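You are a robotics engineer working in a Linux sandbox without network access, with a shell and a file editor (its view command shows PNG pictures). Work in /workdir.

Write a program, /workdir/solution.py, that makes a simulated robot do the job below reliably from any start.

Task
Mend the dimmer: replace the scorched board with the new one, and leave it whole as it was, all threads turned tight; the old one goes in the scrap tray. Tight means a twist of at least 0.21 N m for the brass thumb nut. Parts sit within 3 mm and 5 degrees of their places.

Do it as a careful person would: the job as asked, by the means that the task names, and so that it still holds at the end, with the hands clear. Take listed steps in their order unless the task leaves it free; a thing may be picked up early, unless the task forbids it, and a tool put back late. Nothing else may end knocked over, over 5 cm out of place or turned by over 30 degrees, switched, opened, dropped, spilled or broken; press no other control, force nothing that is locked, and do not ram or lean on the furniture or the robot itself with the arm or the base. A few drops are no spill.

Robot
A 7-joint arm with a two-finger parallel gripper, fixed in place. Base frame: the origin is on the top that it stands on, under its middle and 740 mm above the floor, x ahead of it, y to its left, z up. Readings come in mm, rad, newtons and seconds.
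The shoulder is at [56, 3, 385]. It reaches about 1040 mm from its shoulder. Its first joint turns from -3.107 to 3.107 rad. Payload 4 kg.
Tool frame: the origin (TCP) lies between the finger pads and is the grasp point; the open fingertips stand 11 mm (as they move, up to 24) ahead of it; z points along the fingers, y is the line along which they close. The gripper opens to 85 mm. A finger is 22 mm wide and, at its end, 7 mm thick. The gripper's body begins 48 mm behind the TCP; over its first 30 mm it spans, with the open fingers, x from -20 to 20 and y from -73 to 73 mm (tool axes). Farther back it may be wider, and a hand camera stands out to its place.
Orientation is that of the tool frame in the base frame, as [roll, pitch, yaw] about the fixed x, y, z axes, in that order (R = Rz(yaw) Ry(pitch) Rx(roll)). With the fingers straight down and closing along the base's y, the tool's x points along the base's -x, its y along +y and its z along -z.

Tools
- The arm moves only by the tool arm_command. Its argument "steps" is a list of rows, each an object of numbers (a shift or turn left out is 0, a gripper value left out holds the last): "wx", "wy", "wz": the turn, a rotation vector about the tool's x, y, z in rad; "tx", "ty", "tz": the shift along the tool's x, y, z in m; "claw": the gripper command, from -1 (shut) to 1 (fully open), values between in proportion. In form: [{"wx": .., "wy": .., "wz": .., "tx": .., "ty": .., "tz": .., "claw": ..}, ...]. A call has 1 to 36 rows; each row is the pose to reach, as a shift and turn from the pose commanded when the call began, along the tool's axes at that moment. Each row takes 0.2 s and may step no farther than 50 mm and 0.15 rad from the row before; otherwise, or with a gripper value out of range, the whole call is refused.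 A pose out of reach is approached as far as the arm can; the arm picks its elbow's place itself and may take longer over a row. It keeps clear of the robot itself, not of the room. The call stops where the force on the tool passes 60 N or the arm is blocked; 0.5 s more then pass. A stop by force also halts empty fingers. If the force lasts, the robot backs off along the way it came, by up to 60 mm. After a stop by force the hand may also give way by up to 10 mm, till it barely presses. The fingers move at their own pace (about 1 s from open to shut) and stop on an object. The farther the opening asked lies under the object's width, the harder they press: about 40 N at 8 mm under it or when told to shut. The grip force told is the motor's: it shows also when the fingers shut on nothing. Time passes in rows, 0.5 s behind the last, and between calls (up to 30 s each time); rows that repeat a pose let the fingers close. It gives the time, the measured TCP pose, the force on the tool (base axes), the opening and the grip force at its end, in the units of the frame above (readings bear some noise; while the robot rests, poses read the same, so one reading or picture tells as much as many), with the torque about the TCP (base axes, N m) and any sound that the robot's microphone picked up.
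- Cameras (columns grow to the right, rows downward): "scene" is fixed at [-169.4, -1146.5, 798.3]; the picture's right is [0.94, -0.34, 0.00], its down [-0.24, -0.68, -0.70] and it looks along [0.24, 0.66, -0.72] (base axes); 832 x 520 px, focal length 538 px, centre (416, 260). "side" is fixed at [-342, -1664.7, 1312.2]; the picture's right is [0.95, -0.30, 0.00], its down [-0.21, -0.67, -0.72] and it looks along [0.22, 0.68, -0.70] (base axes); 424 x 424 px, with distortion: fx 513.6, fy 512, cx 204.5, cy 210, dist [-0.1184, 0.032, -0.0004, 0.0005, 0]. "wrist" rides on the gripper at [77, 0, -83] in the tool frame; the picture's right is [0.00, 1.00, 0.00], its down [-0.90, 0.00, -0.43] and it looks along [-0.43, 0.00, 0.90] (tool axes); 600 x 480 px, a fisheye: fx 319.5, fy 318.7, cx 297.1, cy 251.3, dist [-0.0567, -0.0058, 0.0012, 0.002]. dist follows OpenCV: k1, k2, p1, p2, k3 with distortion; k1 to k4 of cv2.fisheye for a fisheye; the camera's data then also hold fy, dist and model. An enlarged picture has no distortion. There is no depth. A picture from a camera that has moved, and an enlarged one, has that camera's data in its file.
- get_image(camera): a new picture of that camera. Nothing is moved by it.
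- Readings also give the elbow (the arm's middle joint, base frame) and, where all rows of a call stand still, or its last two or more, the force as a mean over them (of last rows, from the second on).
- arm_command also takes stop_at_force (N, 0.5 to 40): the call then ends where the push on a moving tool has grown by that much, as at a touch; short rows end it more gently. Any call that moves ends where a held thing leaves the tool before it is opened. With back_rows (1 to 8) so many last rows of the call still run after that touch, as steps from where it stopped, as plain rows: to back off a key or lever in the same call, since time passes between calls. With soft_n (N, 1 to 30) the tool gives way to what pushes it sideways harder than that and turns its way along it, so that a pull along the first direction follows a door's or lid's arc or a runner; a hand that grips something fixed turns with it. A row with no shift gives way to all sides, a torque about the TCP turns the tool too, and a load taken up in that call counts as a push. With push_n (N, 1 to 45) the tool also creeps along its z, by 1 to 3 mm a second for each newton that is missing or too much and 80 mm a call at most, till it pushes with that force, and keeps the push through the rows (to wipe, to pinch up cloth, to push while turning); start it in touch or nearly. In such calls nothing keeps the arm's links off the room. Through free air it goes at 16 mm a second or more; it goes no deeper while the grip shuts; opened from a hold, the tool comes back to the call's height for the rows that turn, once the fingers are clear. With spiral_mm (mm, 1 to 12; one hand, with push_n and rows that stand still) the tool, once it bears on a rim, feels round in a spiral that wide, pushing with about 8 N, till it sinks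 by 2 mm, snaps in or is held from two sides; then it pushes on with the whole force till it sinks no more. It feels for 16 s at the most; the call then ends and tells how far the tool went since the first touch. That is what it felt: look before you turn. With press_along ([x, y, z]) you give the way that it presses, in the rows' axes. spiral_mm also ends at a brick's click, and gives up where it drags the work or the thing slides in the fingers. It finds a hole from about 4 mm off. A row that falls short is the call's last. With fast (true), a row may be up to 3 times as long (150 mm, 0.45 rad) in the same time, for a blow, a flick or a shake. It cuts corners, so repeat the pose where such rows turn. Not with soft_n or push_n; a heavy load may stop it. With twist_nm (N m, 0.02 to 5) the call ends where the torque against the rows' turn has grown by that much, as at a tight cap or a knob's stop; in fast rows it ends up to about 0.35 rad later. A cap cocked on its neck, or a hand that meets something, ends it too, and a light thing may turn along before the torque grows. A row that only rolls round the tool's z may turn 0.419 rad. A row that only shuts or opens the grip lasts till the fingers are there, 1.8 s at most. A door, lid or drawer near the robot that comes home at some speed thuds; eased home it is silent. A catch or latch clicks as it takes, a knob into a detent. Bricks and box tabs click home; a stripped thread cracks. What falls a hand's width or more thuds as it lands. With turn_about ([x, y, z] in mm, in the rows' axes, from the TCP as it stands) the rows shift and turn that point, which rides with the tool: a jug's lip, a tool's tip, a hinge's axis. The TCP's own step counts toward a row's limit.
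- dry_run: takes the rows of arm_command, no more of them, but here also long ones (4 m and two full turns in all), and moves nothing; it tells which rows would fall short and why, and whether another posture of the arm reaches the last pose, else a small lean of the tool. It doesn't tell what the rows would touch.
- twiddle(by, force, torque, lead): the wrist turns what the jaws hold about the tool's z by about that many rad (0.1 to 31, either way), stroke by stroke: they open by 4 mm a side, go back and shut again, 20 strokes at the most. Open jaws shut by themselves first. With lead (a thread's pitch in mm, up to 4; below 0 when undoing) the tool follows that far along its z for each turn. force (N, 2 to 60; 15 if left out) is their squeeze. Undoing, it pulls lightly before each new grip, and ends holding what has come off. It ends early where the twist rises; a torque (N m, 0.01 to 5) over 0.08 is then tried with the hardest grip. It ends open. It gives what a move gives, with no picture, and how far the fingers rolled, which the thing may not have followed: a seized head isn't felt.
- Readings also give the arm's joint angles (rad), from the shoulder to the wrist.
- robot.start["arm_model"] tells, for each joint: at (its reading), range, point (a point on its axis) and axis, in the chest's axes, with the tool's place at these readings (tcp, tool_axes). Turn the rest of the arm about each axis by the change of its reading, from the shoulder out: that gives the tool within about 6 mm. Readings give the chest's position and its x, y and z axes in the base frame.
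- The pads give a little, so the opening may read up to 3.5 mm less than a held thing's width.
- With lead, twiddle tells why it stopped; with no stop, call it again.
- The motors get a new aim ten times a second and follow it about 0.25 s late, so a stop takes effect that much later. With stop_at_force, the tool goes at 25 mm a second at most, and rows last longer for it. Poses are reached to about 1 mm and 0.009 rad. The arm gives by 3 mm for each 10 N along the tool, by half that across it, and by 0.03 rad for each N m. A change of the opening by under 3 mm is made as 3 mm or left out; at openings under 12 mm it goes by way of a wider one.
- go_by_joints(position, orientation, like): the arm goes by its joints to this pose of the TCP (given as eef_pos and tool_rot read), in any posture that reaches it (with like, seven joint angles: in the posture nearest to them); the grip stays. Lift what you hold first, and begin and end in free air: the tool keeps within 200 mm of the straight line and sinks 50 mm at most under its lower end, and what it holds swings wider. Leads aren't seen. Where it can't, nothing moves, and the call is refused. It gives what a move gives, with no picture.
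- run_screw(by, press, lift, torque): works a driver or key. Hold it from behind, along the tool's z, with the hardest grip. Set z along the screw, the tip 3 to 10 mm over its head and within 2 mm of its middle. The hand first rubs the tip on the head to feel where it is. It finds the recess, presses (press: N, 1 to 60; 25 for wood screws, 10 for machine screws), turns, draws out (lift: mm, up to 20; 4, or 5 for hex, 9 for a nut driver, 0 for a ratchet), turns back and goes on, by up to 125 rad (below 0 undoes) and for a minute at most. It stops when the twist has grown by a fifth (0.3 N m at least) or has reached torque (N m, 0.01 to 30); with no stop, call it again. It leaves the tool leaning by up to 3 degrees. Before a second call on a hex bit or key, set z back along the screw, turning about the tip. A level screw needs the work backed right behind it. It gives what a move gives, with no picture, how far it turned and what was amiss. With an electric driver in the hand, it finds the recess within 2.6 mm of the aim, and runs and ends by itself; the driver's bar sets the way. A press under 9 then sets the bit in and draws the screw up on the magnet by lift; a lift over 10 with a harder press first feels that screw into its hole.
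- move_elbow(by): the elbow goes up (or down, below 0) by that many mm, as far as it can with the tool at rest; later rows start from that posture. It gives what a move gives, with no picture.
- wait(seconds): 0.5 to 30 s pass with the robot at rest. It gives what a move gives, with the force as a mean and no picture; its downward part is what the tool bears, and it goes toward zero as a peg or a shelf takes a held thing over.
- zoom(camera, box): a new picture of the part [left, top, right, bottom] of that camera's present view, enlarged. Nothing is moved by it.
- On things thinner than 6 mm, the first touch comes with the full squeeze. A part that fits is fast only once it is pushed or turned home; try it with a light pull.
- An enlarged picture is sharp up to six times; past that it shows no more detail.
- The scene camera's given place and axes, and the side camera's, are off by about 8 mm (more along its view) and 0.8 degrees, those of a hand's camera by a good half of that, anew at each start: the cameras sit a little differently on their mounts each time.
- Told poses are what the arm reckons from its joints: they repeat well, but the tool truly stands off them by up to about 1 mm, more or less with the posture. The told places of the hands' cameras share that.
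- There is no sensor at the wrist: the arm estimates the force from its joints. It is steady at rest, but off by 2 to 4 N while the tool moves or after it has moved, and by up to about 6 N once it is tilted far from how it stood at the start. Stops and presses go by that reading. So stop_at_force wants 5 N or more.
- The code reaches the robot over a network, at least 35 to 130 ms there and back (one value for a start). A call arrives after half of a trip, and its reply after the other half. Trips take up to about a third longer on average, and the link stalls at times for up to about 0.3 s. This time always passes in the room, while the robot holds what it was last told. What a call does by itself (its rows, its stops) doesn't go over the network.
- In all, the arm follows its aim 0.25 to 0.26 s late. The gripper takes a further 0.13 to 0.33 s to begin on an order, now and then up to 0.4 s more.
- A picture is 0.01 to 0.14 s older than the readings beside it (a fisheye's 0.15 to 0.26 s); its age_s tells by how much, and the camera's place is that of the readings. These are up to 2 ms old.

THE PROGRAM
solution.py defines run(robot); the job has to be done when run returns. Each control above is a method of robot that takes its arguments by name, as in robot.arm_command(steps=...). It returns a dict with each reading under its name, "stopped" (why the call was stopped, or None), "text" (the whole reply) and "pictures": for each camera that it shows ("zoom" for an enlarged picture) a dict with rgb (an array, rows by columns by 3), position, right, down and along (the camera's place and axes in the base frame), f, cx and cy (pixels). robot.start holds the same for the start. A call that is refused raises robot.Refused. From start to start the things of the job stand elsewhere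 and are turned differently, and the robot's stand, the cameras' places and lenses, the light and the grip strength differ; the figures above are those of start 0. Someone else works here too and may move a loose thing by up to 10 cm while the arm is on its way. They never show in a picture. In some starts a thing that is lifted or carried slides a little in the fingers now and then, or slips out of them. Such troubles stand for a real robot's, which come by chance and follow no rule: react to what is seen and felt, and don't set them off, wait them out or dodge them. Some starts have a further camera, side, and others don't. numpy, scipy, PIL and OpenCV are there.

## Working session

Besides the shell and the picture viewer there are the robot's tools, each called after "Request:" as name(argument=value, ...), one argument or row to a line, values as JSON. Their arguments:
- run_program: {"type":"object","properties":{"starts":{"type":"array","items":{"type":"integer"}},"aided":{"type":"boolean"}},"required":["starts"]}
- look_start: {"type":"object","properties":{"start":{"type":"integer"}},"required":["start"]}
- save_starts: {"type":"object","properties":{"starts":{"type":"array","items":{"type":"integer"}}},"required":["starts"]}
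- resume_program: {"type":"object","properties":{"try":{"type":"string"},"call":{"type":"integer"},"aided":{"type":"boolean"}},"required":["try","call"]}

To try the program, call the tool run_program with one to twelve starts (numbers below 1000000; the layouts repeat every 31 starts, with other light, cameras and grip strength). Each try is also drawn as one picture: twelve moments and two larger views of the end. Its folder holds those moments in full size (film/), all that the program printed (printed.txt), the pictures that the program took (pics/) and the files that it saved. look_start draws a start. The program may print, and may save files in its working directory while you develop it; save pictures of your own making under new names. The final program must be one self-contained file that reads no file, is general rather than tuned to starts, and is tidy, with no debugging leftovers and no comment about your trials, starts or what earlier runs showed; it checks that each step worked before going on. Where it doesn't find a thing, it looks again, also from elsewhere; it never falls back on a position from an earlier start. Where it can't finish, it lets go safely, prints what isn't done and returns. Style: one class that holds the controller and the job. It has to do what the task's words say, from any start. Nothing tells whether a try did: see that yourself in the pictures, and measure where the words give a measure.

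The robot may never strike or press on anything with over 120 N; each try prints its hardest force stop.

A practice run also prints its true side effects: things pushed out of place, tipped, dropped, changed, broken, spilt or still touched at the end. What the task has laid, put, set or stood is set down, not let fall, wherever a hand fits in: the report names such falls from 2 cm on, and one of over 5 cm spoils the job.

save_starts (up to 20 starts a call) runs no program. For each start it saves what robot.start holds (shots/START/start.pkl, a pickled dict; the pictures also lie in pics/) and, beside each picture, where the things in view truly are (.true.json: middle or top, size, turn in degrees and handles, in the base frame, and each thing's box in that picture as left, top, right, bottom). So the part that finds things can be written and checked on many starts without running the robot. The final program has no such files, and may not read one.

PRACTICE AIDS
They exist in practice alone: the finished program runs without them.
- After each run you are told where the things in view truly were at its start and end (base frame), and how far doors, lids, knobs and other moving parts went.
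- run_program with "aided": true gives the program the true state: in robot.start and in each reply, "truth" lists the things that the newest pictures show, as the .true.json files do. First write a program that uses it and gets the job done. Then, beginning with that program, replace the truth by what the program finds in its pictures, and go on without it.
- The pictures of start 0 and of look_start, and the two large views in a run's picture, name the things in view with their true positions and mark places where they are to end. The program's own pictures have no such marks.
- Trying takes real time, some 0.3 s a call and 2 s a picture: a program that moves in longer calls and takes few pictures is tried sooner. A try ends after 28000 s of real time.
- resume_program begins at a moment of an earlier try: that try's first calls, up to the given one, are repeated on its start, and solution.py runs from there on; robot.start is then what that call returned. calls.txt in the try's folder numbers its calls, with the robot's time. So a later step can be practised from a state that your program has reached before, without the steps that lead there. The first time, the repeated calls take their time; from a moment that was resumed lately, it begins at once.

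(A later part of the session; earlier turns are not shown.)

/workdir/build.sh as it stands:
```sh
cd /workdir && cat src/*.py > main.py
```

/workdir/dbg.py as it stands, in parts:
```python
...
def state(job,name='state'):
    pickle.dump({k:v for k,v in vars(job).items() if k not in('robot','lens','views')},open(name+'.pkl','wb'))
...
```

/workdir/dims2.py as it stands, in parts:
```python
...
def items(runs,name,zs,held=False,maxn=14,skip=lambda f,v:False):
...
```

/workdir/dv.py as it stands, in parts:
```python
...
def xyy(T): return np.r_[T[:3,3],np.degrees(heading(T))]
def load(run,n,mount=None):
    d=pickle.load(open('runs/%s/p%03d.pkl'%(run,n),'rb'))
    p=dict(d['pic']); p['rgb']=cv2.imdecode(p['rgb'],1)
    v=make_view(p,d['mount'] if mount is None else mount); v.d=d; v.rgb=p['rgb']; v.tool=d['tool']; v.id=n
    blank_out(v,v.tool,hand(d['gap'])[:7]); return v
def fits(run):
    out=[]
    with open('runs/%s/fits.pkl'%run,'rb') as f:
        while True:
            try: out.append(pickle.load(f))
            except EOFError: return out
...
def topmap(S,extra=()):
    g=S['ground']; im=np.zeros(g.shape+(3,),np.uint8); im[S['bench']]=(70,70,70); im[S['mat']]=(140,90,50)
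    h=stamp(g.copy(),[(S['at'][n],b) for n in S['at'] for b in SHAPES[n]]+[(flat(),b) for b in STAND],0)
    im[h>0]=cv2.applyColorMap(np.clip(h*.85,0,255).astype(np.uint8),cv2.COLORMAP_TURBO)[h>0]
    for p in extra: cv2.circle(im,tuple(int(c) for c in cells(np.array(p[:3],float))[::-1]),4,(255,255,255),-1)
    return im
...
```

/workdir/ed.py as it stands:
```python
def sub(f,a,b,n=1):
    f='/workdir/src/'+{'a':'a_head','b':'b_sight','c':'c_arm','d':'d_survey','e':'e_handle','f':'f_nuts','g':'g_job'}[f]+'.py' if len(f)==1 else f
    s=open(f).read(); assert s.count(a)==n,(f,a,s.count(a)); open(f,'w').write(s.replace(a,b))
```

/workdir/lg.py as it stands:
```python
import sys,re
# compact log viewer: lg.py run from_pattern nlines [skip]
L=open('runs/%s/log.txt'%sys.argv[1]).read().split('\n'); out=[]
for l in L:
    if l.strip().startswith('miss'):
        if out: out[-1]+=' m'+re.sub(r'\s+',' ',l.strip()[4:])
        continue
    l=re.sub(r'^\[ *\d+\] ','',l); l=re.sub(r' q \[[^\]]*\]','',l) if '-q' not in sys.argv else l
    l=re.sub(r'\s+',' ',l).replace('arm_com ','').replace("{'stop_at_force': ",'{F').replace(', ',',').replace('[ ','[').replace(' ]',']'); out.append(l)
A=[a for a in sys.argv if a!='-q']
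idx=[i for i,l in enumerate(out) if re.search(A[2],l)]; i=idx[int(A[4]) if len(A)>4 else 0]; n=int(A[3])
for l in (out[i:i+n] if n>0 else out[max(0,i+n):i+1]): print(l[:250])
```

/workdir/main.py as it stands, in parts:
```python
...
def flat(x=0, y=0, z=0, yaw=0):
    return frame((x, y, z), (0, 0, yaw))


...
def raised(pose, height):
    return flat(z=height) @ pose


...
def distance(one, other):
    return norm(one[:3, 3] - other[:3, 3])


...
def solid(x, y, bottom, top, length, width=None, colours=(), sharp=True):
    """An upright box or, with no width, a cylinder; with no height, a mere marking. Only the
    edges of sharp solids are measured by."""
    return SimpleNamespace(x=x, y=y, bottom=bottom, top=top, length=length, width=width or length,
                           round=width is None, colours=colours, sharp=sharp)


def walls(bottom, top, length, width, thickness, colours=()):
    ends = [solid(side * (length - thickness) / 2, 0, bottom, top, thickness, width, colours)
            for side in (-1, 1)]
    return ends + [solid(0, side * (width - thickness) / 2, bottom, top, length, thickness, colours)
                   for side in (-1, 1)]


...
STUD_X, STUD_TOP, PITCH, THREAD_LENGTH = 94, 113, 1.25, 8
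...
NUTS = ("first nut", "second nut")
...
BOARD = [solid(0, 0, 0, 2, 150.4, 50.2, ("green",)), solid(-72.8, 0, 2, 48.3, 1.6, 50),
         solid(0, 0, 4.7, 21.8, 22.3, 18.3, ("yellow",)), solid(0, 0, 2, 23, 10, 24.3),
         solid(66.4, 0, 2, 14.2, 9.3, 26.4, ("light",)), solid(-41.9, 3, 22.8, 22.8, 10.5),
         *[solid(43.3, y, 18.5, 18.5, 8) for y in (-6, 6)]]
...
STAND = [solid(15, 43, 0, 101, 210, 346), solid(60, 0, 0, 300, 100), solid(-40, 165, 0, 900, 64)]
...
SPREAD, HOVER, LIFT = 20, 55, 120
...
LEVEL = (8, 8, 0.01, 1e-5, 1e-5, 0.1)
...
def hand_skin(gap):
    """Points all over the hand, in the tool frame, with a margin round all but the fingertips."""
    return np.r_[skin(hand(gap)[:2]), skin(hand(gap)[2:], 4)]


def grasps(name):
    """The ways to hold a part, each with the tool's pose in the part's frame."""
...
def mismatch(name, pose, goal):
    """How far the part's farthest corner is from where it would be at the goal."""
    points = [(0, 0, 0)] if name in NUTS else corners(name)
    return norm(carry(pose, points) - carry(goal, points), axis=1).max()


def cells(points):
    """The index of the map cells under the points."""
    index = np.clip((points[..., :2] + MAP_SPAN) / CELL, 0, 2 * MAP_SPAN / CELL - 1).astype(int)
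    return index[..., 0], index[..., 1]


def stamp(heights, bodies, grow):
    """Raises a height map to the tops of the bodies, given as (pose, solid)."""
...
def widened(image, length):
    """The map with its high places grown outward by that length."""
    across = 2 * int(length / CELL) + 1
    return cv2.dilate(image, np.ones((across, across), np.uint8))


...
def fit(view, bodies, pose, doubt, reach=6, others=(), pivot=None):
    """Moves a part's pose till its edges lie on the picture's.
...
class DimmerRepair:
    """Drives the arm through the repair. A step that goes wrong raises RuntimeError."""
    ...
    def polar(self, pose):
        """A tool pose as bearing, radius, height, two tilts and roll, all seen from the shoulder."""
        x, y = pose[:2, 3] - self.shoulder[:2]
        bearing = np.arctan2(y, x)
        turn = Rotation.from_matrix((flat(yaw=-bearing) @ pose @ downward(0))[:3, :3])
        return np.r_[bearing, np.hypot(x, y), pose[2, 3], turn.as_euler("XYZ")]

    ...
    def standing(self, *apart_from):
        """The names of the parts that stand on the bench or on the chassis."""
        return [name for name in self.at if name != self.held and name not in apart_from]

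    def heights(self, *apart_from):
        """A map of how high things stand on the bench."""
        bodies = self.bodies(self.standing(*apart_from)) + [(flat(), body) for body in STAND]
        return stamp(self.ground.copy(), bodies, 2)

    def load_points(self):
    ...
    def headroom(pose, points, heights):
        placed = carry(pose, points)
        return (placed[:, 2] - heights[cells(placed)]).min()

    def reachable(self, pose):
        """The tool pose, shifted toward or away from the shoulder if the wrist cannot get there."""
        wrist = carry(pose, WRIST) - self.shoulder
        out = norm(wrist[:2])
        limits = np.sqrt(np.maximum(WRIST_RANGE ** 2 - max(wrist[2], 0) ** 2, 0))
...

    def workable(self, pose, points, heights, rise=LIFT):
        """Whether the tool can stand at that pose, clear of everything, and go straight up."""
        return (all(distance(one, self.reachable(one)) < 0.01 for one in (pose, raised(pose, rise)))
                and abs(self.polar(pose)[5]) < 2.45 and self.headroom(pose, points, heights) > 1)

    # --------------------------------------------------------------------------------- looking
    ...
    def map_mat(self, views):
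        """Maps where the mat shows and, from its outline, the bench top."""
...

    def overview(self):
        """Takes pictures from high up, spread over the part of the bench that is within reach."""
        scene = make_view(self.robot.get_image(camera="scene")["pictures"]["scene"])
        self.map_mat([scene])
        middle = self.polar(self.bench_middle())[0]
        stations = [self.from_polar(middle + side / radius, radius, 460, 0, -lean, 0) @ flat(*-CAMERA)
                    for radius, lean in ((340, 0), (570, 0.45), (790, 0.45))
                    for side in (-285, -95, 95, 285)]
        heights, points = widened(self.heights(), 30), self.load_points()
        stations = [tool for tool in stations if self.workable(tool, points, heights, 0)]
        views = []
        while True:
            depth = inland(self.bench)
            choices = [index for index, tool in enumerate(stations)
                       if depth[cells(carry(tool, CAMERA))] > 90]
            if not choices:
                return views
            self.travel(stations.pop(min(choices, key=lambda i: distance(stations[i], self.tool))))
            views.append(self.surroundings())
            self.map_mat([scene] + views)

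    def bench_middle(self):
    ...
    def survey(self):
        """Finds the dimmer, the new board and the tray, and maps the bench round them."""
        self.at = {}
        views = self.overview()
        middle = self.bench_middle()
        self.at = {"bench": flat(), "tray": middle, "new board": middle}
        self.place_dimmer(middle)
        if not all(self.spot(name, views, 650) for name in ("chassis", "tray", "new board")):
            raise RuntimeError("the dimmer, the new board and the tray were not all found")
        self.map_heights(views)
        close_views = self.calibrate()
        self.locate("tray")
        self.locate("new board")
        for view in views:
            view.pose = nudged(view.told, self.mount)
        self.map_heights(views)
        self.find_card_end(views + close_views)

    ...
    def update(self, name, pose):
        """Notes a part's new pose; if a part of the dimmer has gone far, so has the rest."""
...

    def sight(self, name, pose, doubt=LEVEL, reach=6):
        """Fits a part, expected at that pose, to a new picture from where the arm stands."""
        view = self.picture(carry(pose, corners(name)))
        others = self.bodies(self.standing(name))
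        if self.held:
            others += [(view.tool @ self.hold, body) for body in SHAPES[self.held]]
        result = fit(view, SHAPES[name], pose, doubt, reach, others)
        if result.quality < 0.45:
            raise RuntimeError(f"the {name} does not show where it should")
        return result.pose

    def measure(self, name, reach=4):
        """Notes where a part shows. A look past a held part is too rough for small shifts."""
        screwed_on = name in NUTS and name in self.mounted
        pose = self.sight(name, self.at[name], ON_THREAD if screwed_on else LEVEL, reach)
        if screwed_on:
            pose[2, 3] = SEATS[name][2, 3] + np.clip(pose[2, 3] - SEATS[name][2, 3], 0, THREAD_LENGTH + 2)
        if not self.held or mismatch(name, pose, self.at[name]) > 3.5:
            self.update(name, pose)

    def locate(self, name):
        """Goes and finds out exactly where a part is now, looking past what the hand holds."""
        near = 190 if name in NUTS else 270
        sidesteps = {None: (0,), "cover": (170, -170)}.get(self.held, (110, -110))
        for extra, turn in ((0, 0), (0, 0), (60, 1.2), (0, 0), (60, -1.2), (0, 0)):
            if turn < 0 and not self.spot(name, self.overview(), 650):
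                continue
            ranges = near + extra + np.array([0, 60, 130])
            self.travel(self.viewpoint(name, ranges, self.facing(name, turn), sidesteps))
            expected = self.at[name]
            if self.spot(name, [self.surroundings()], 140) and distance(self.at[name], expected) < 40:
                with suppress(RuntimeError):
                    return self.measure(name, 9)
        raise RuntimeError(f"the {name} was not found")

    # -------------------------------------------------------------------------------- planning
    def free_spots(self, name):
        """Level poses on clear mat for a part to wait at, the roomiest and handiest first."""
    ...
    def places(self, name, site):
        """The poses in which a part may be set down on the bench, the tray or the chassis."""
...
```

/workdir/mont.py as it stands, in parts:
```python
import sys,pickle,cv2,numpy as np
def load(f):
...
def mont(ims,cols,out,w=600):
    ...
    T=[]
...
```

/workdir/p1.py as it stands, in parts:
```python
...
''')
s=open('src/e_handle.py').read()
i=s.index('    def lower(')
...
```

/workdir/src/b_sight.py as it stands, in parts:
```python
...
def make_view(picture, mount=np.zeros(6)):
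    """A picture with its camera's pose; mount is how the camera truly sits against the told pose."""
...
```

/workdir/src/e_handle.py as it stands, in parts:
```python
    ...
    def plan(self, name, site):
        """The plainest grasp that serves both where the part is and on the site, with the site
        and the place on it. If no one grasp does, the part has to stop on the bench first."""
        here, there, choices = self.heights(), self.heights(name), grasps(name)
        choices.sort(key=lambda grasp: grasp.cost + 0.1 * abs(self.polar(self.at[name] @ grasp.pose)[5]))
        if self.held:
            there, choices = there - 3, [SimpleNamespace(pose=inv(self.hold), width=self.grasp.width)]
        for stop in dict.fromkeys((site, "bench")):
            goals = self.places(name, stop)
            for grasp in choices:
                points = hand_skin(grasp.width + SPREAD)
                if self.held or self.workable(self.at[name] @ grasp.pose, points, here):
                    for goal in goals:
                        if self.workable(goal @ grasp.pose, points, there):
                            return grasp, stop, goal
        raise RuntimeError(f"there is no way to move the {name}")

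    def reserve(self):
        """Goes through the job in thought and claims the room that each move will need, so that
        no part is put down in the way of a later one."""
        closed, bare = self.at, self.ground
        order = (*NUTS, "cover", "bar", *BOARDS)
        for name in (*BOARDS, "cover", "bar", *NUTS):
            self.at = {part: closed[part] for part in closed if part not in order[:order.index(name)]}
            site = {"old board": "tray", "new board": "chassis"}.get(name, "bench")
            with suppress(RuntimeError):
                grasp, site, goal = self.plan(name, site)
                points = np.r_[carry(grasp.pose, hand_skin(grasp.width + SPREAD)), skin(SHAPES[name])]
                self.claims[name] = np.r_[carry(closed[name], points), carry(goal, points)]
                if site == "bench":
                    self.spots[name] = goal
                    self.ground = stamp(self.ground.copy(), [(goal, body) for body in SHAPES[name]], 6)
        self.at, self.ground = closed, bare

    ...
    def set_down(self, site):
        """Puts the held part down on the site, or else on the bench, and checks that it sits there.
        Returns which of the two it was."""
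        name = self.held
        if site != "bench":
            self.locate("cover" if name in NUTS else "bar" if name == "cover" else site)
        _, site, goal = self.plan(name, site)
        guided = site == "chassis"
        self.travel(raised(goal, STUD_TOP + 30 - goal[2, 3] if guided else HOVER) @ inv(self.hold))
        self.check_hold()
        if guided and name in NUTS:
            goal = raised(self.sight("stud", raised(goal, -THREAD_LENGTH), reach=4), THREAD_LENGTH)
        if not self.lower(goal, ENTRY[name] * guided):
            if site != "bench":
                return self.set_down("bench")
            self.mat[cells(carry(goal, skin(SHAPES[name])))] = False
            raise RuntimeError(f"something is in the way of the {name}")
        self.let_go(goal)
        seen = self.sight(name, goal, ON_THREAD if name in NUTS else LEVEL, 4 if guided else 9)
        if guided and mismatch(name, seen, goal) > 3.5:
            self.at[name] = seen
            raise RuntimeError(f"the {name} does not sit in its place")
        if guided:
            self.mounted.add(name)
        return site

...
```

View /workdir/v/a.png

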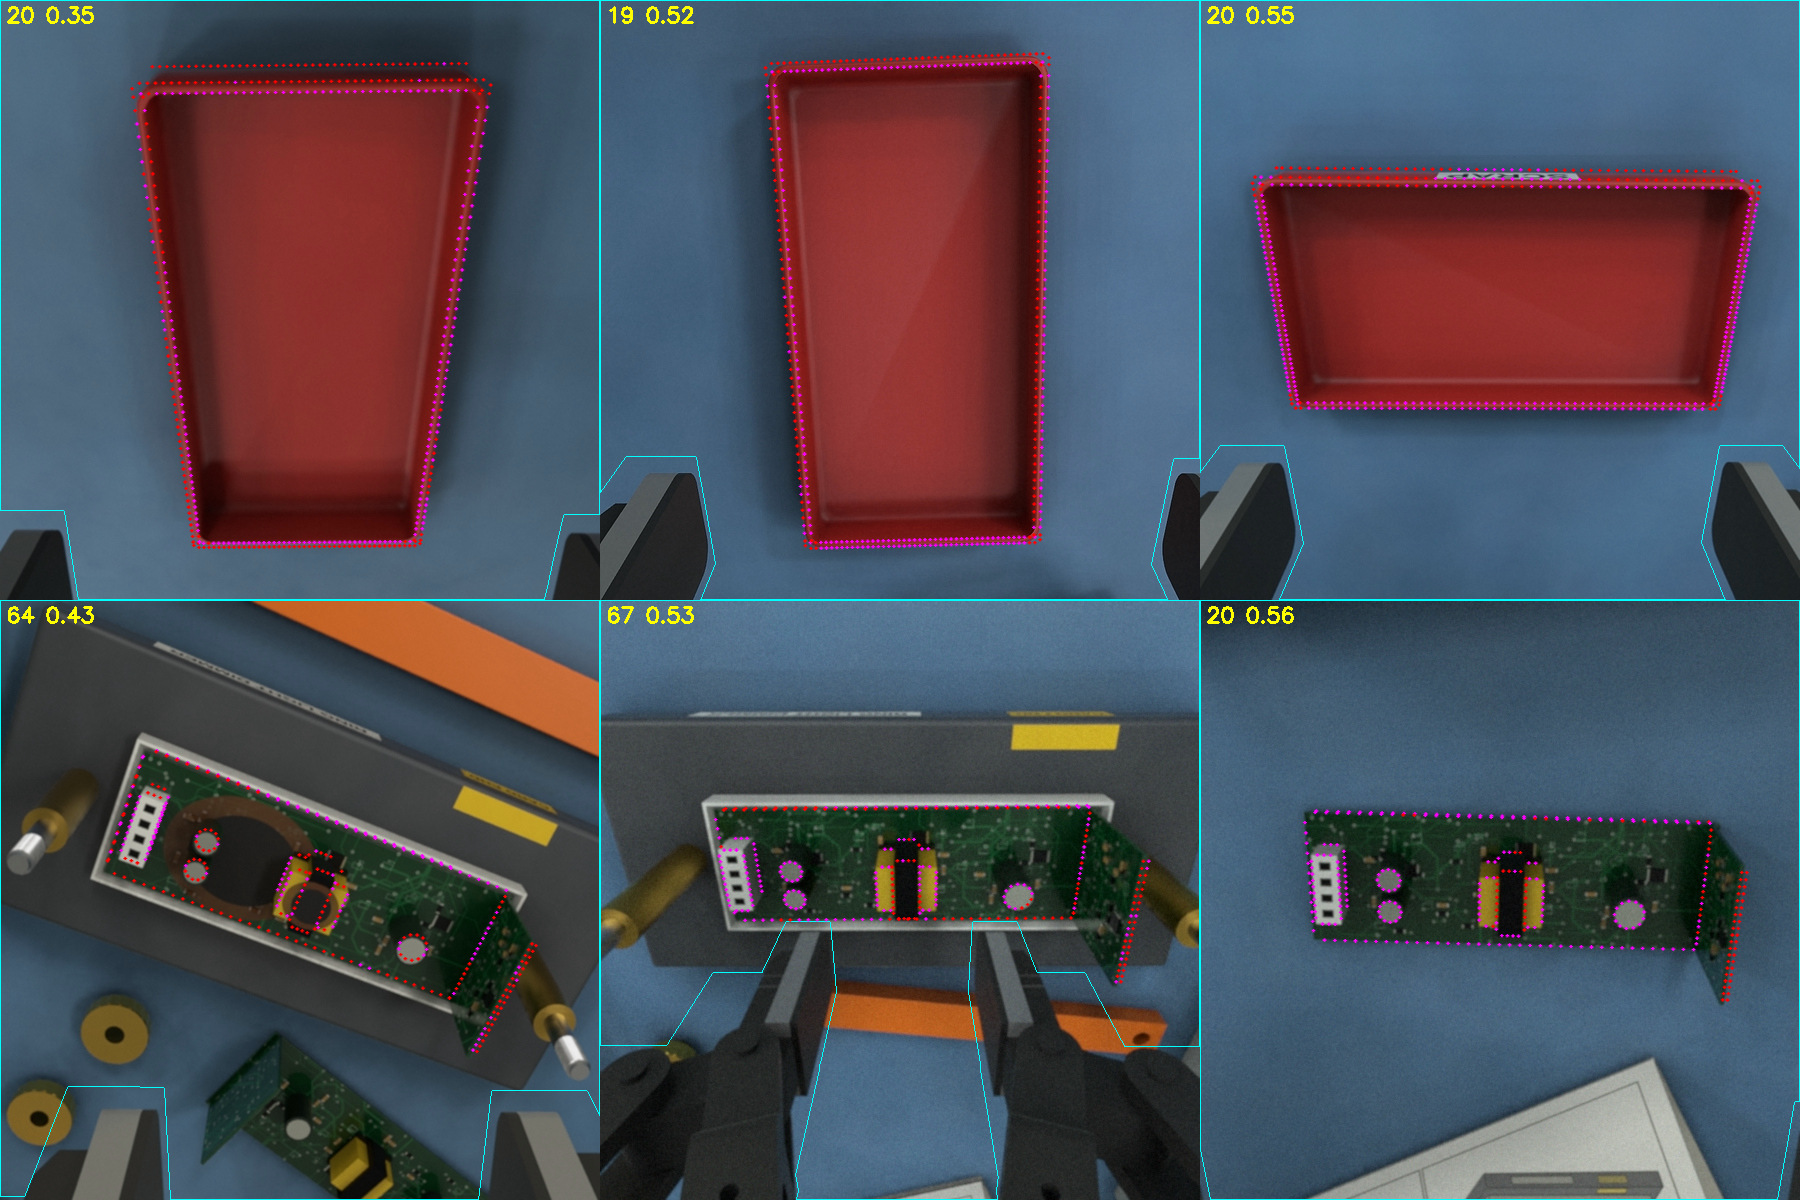

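```bash
cd /workdir; cat > tune.py <<'E'
from dv import *
out=pickle.load(open('v/q.pkl','rb'))
def cases(kind,n):
    g=[o for o in out if o[0] in kind and o[5]<3.5]; g=g[::max(1,len(g)//n)]; C=[]
    for o in g:
        f=[f for f in fits(o[1]) if f['id']==o[2]][0]; C.append((load(o[1],o[2]),f))
    return C
def score(C,b): 
    r=[fit(v,b,f['pose'],f['doubt'],3,f['others'],f['pivot']).quality for v,f in C]; return np.round([np.mean(r),np.min(r)],3)
C=cases(('tray','tray side'),12)
for L,W in((210,110),(209,109),(208,108)):
    for t in(None,2,2.5,3):
        b=[solid(0,0,25,25,L,W)]+([solid(0,0,25,25,L-2*t,W-2*t)] if t else []); print(L,t,score(C,b),end='; ')
    print()
C=cases(('board',),14)
for x in(-73.3,-72.8,-72.3):
    for top in(46.5,47.5,48.3,49):
        b=list(BOARD); b[1]=solid(x,0,2,top,1.6,50); print(x,top,score(C,b),end='; ')
    print()
E
time python tune.py
```

```text
210 None [0.66 0.47]; 210 2 [0.56 0.45]; 210 2.5 [0.66 0.47]; 210 3 [0.63 0.47]; 
209 None [0.81 0.37]; 209 2 [0.76 0.48]; 209 2.5 [0.76 0.48]; 209 3 [0.58 0.48]; 
208 None [0.6  0.34]; 208 2 [0.65 0.49]; 208 2.5 [0.52 0.41]; 208 3 [0.52 0.36]; 
-73.3 46.5 [0.74 0.56]; -73.3 47.5 [0.7  0.57]; -73.3 48.3 [0.72 0.47]; -73.3 49 [0.69 0.43]; 
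-72.8 46.5 [0.78 0.56]; -72.8 47.5 [0.76 0.6 ]; -72.8 48.3 [0.75 0.59]; -72.8 49 [0.78 0.59]; 
-72.3 46.5 [0.78 0.56]; -72.3 47.5 [0.83 0.7 ]; -72.3 48.3 [0.75 0.55]; -72.3 49 [0.77 0.59]; 
real	2m24.344s
user	2m14.345s
sys	0m32.682s
```

```bash
cd /workdir; python - <<'E'
from ed import sub
sub('a','solid(-72.8, 0, 2, 48.3, 1.6, 50)','solid(-72.3, 0, 2, 47.5, 1.6, 50)')
sub('a','''    "tray": [solid(0, 0, 0, 4, 208, 108, sharp=False), *walls(0, 25, 210, 110, 3),
             solid(0, 0, 20, 20, 210, 110, ("red",), sharp=False)],''','''    "tray": [solid(0, 0, 0, 4, 208, 108, sharp=False), *walls(0, 24, 209, 109, 6, sharp=False),
             solid(0, 0, 25, 25, 209, 109), solid(0, 0, 25, 25, 204.5, 104.5),
             solid(0, 0, 20, 20, 210, 110, ("red",), sharp=False)],''')
sub('a','''def walls(bottom, top, length, width, thickness, colours=()):
    ends = [solid(side * (length - thickness) / 2, 0, bottom, top, thickness, width, colours)
            for side in (-1, 1)]
    return ends + [solid(0, side * (width - thickness) / 2, bottom, top, length, thickness, colours)
                   for side in (-1, 1)]
''','''def walls(bottom, top, length, width, thickness, **options):
    x, y = (length - thickness) / 2, (width - thickness) / 2
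    return [*[solid(side * x, 0, bottom, top, thickness, width, **options) for side in (-1, 1)],
            *[solid(0, side * y, bottom, top, length, thickness, **options) for side in (-1, 1)]]
''')
E
sh build.sh; cat > offjob.py <<'E'
from dv import *
def offjob(run,n):
    j=DimmerRepair.__new__(DimmerRepair); vars(j).update(pickle.load(open('runs/%s/state.pkl'%run,'rb')))
    d=pickle.load(open('runs/%s/p%03d.pkl'%(run,n),'rb'))
    for k in ('mount','at','held','hold','mounted','tool','gap'): setattr(j,k,d[k])
    vars(j).update(d['more']); return j
def show(j,extra=()):
    S=dict(vars(j)); S['at']={k:v for k,v in j.at.items() if k!=j.held}; im=topmap(S,extra)
    m=np.array(cells(j.at['chassis'][:3,3])).clip(260,760); return np.ascontiguousarray(im[m[0]-260:m[0]+260,m[1]-260:m[1]+260])
E
python - <<'E'
from offjob import *
ims=[]
for run,n in(('027_start10',56),('027_start17',116),('027_start11',119)):
    j=offjob(run,n); name=j.held or 'cover'; sp=j.free_spots(name); print(run,name,len(sp),xyy(j.spots.get(name,flat())),np.degrees(np.arccos(-inv(j.hold)[2,2])))
    pts=hand_skin(j.grasp.width+SPREAD); H=j.heights(name)-3
    for g in (j.places(name,'tray') if name=='old board' else [])+sp[:6]:
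        t=g@inv(j.hold); print('  ',xyy(g),'reach',[round(distance(o,j.reachable(o)),1) for o in(t,raised(t,LIFT))],'roll %.2f head %.1f'%(j.polar(t)[5],j.headroom(t,pts,H)))
    ims.append(show(j,[g[:3,3] for g in sp[::20]]))
mont(ims,3,'v/a.png',520)
E
```

```text
027_start10 old board 4 [0. 0. 0. 0.] 6.967291888915866
   [534.41 608.89   4.    40.96] reach [np.float64(9.4), np.float64(13.8)] roll -0.20 head 13.3
   [ 534.41  608.89    4.   -139.04] reach [np.float64(86.5), np.float64(90.9)] roll 2.95 head 13.3
   [523.84 599.71   4.    40.96] reach [np.float64(0.0), np.float64(0.1)] roll -0.20 head 13.3
   [ 523.84  599.71    4.   -139.04] reach [np.float64(72.7), np.float64(77.1)] roll 2.94 head 13.3
   [544.98 618.07   4.    40.96] reach [np.float64(23.1), np.float64(27.5)] roll -0.19 head 13.3
   [ 544.98  618.07    4.   -139.04] reach [np.float64(100.2), np.float64(104.6)] roll 2.95 head 13.3
   [261. 639.   0.  50.] reach [np.float64(0.0), np.float64(0.0)] roll -0.40 head -60.6
   [ 261.  639.    0. -130.] reach [np.float64(0.0), np.float64(0.0)] roll 2.75 head -36.7
   [261. 657.   0.  60.] reach [np.float64(0.0), np.float64(0.0)] roll -0.23 head -60.6
   [ 261.  657.    0. -120.] reach [np.float64(1.4), np.float64(5.4)] roll 2.91 head -45.7
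027_start17 cover 0 [639.   9.   0. 100.] 0.134005843803916
027_start11 cover 140 [ 387.  333.    0. -120.] 6.239943691073278
   [ 405.  351.    0. -120.] reach [np.float64(0.0), np.float64(0.0)] roll 0.25 head 53.7
   [ 423.  387.    0. -120.] reach [np.float64(0.0), np.float64(0.0)] roll 0.23 head 73.7
   [ 405.  387.    0. -130.] reach [np.float64(0.0), np.float64(0.0)] roll 0.03 head 86.1
   [ 423.  387.    0. -130.] reach [np.float64(0.0), np.float64(0.0)] roll 0.05 head 77.7
   [ 423.  405.    0. -130.] reach [np.float64(0.0), np.float64(0.0)] roll 0.03 head 86.1
   [ 441.  405.    0. -120.] reach [np.float64(0.0), np.float64(0.0)] roll 0.23 head -36.1
```

View /workdir/v/a.png

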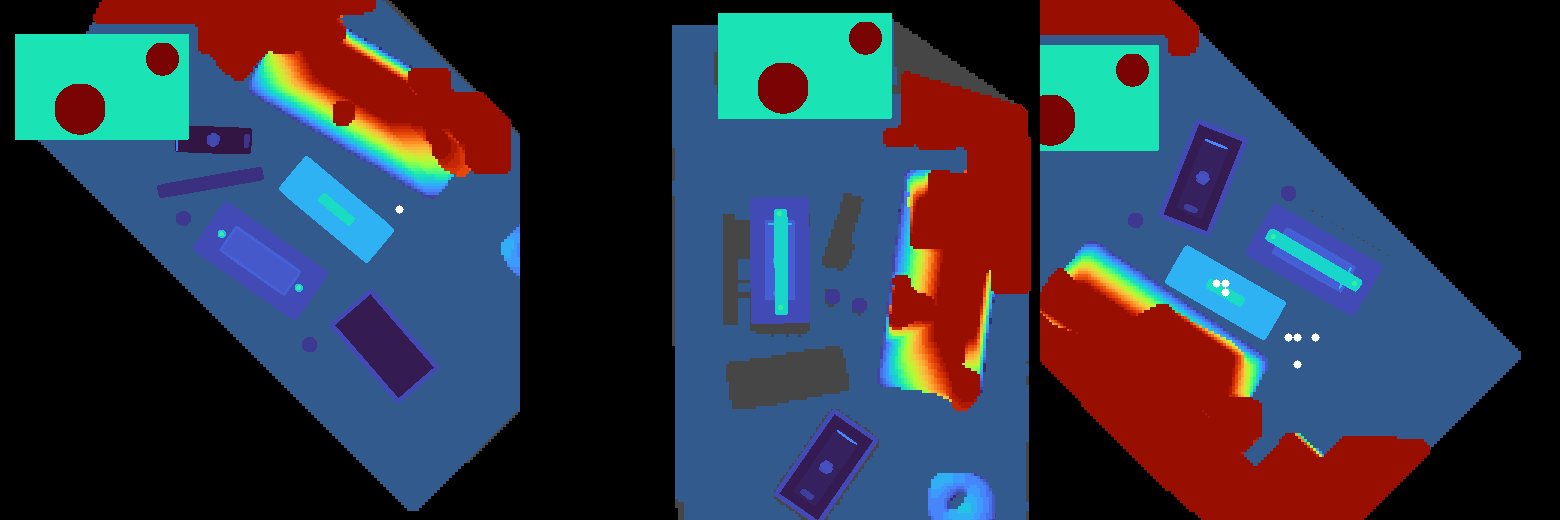

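```bash
cd /workdir; cat > p2.py <<'E'
from ed import sub
sub('c','''    def heights(self, *apart_from):
        """A map of how high things stand on the bench."""
        bodies = self.bodies(self.standing(*apart_from)) + [(flat(), body) for body in STAND]
        return stamp(self.ground.copy(), bodies, 2)
''','''    def heights(self, *apart_from, shrink=0):
        """A map of how high things stand on the bench. It errs on the large side for the things
        that were only mapped; shrink takes some of that off."""
        bodies = self.bodies(self.standing(*apart_from)) + [(flat(), body) for body in STAND]
        return stamp(-widened(-self.ground, shrink), bodies, 2)
''')
sub('c','''    def workable(self, pose, points, heights, rise=LIFT):
        """Whether the tool can stand at that pose, clear of everything, and go straight up."""
        return (all(distance(one, self.reachable(one)) < 0.01 for one in (pose, raised(pose, rise)))
                and abs(self.polar(pose)[5]) < 2.45 and self.headroom(pose, points, heights) > 1)
''','''    def workable(self, pose, points, heights, rise=LIFT, slack=0):
        """Whether the tool can stand at that pose, clear of everything, and go straight up."""
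        beyond = max(distance(one, self.reachable(one)) for one in (pose, raised(pose, rise)))
        return (beyond < 0.01 + slack and abs(self.polar(pose)[5]) < 2.45 + slack / 20
                and self.headroom(pose, points, heights) > 1 - slack)
''')
sub('d','''    def overview(self):
        """Takes pictures from high up, spread over the part of the bench that is within reach."""
        scene = make_view(self.robot.get_image(camera="scene")["pictures"]["scene"])
        self.map_mat([scene])
''','''    def overview(self, scene=None):
        """Takes pictures from high up, spread over the part of the bench that is within reach.
        Given a view of the whole scene to start from, it maps the bench as it goes."""
''')
sub('d','''            self.map_mat([scene] + views)
''','''            if scene:
                self.map_mat([scene] + views)
''')
sub('d','''        views = self.overview()
''','''        scene = make_view(self.robot.get_image(camera="scene")["pictures"]["scene"])
        self.map_mat([scene])
        views = self.overview(scene)
''')
sub('d','''    def sight(self, name, pose, doubt=LEVEL, reach=6):''','''    def sight(self, name, pose, doubt=LEVEL, reach=4, least=0.45):''')
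sub('d','''        if result.quality < 0.45:
            raise RuntimeError(f"the {name} does not show where''','''        if result.quality < least:
            raise RuntimeError(f"the {name} does not show where''')
sub('d','''    def measure(self, name, reach=4):
        """Notes where a part shows. A look past a held part is too rough for small shifts."""
''','''    def measure(self, name, **options):
''')
sub('d','ON_THREAD if screwed_on else LEVEL, reach)','ON_THREAD if screwed_on else LEVEL, **options)')
sub('d','''        if not self.held or mismatch(name, pose, self.at[name]) > 3.5:
            self.update(name, pose)
''','''        self.update(name, pose)
''')
sub('d','''            expected = self.at[name]
''','''            with suppress(RuntimeError):
                return self.measure(name, reach=9, least=0.7)
            expected = self.at[name]
''')
sub('d','''                    return self.measure(name, 9)
        raise RuntimeError(f"the {name} was not found")
''','''                    return self.measure(name, reach=9)
        raise RuntimeError(f"the {name} was not found")

    def confirm(self, name):
        """Sees whether a part has been moved. Past a held part, small shifts cannot be told."""
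        known = dict(self.at)
        self.locate(name)
        if mismatch(name, self.at[name], known[name]) < 10:
            self.at = known
''')
sub('e','self.locate("cover" if name in NUTS','self.confirm("cover" if name in NUTS')
sub('e','-THREAD_LENGTH), reach=4)','-THREAD_LENGTH))')
s=open('src/e_handle.py').read()
i=s.index('        here, there, choices ='); k=s.index('        raise RuntimeError(f"there is no way to move')
s=s[:i]+'''        choices = sorted(grasps(name), key=lambda grasp: grasp.cost
                         + 0.1 * abs(self.polar(self.at[name] @ grasp.pose)[5]))
        if self.held:
            choices = [SimpleNamespace(pose=inv(self.hold), width=self.grasp.width)]
        for shrink, stop in product((0, 24), dict.fromkeys((site, "bench"))):
            here, there = self.heights(shrink=shrink), self.heights(name, shrink=shrink)
            goals = self.places(name, stop)
            for grasp in choices:
                points = hand_skin(grasp.width + SPREAD)
                if self.held or self.workable(self.at[name] @ grasp.pose, points, here):
                    for goal in goals:
                        if self.workable(goal @ grasp.pose, points, there, slack=4 if self.held else 0):
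                            return grasp, stop, goal
'''+s[k:]
open('src/e_handle.py','w').write(s)
E
python p2.py; sh build.sh; python - <<'E'
from offjob import *
import time
for run,n,name,site in(('027_start10',56,'old board','tray'),('027_start11',121,'cover','chassis')):
    j=offjob(run,n); t=time.time(); print(xyy(j.at[name]))
    g,s,goal=j.plan(name,site); print(s,xyy(goal),np.degrees(np.arccos(-g.pose[2,2])),time.time()-t)
E
python lg.py 027_start23 'put_on cover' 60 | grep -A9 -E "^ #389" | sed "s/'press_along[^}]*//; s/; the commanded[^\"']*//" | cut -c1-250
```

```text
[363.47 360.24  30.    55.04]
tray [523.84 599.71   4.    40.96] 6.967291888915866 0.20998120307922363
[ 405.36  350.64   -0.   -120.05]
chassis [ 340.18  527.95   24.   -120.05] 0.0 0.2391207218170166
 #389 20 {F5} t 643.5 [410.9,42.5,130.0] F [0.4,-1.2,-2.0] gap 18.0 40.2 ["stopped in row 18: the force on the tool changed by as much as was asked's line,as far along as the tool got"] m [ 0.6 -0. 6.4 0. -1.1 
 #390 3 {'push_n': 6,'spiral_mm': 3,} t 660.7 [411.2,43.6,129.6] F [1.1,0.5,4.6] gap 18.0 40.0 ['the tool went since the first touch: [0.0,1.0,-0.4]'] m [ 0.3 1.1 -0.4 -6
 #391 8 {F5} t 661.7 [411.0,43.5,129.6] F [1.0,-0.2,-1.6] gap 18.0 39.9 ["stopped in row 2: the force on the tool changed by as much as was asked's line,as far along as the tool got"] m [-0.2 -0.1 9.9 0.6 -1.9 
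 #392 3 {'push_n': 6,'spiral_mm': 3,} t 678.7 [411.9,43.3,129.1] F [-6.8,-5.7,2.5] gap 18.0 39.7 ['the tool went since the first touch: [0.4,-0.4,-0.3]'] m [ 0.9 -0.2 -0.
 #393 8 {F5} t 679.9 [411.8,43.3,129.1] F [0.2,-1.0,-2.3] gap 18.0 39.8 ["stopped in row 3: the force on the tool changed by as much as was asked's line,as far along as the tool got"] m [-0.1 -0. 9.4 1.3 2.5 4.
 #394 3 {'push_n': 6,'spiral_mm': 3,} t 697.0 [410.8,42.5,128.9] F [2.8,-2.1,-2.9] gap 18.0 39.3 ['the tool went since the first touch: [-1.4,-0.5,-0.2]'] m [-1. -0.8 -0.2 
 fit p090 cover HELD q 0.99 n 111 [410.17 42.1 24.06 18.44] change [3.32 0.16 -4.71 0.2 -2.37 -0.6]
 fit p090 cover HELD q 0.99 n 111 [410.17 42.1 24.07 18.44] change [3.32 0.16 -4.71 0.2 -2.37 -0.6]
 #397 10 {F20} t 701.2 [410.2,43.8,152.9] F [-0.1,0.0,-3.0] gap 18.0 39.2  m [-1. 0.7 0.1 6.1 5. 35.7]
lowered cover 20 False gap 24.1 [410.91 42.38 24. 17.94]
```

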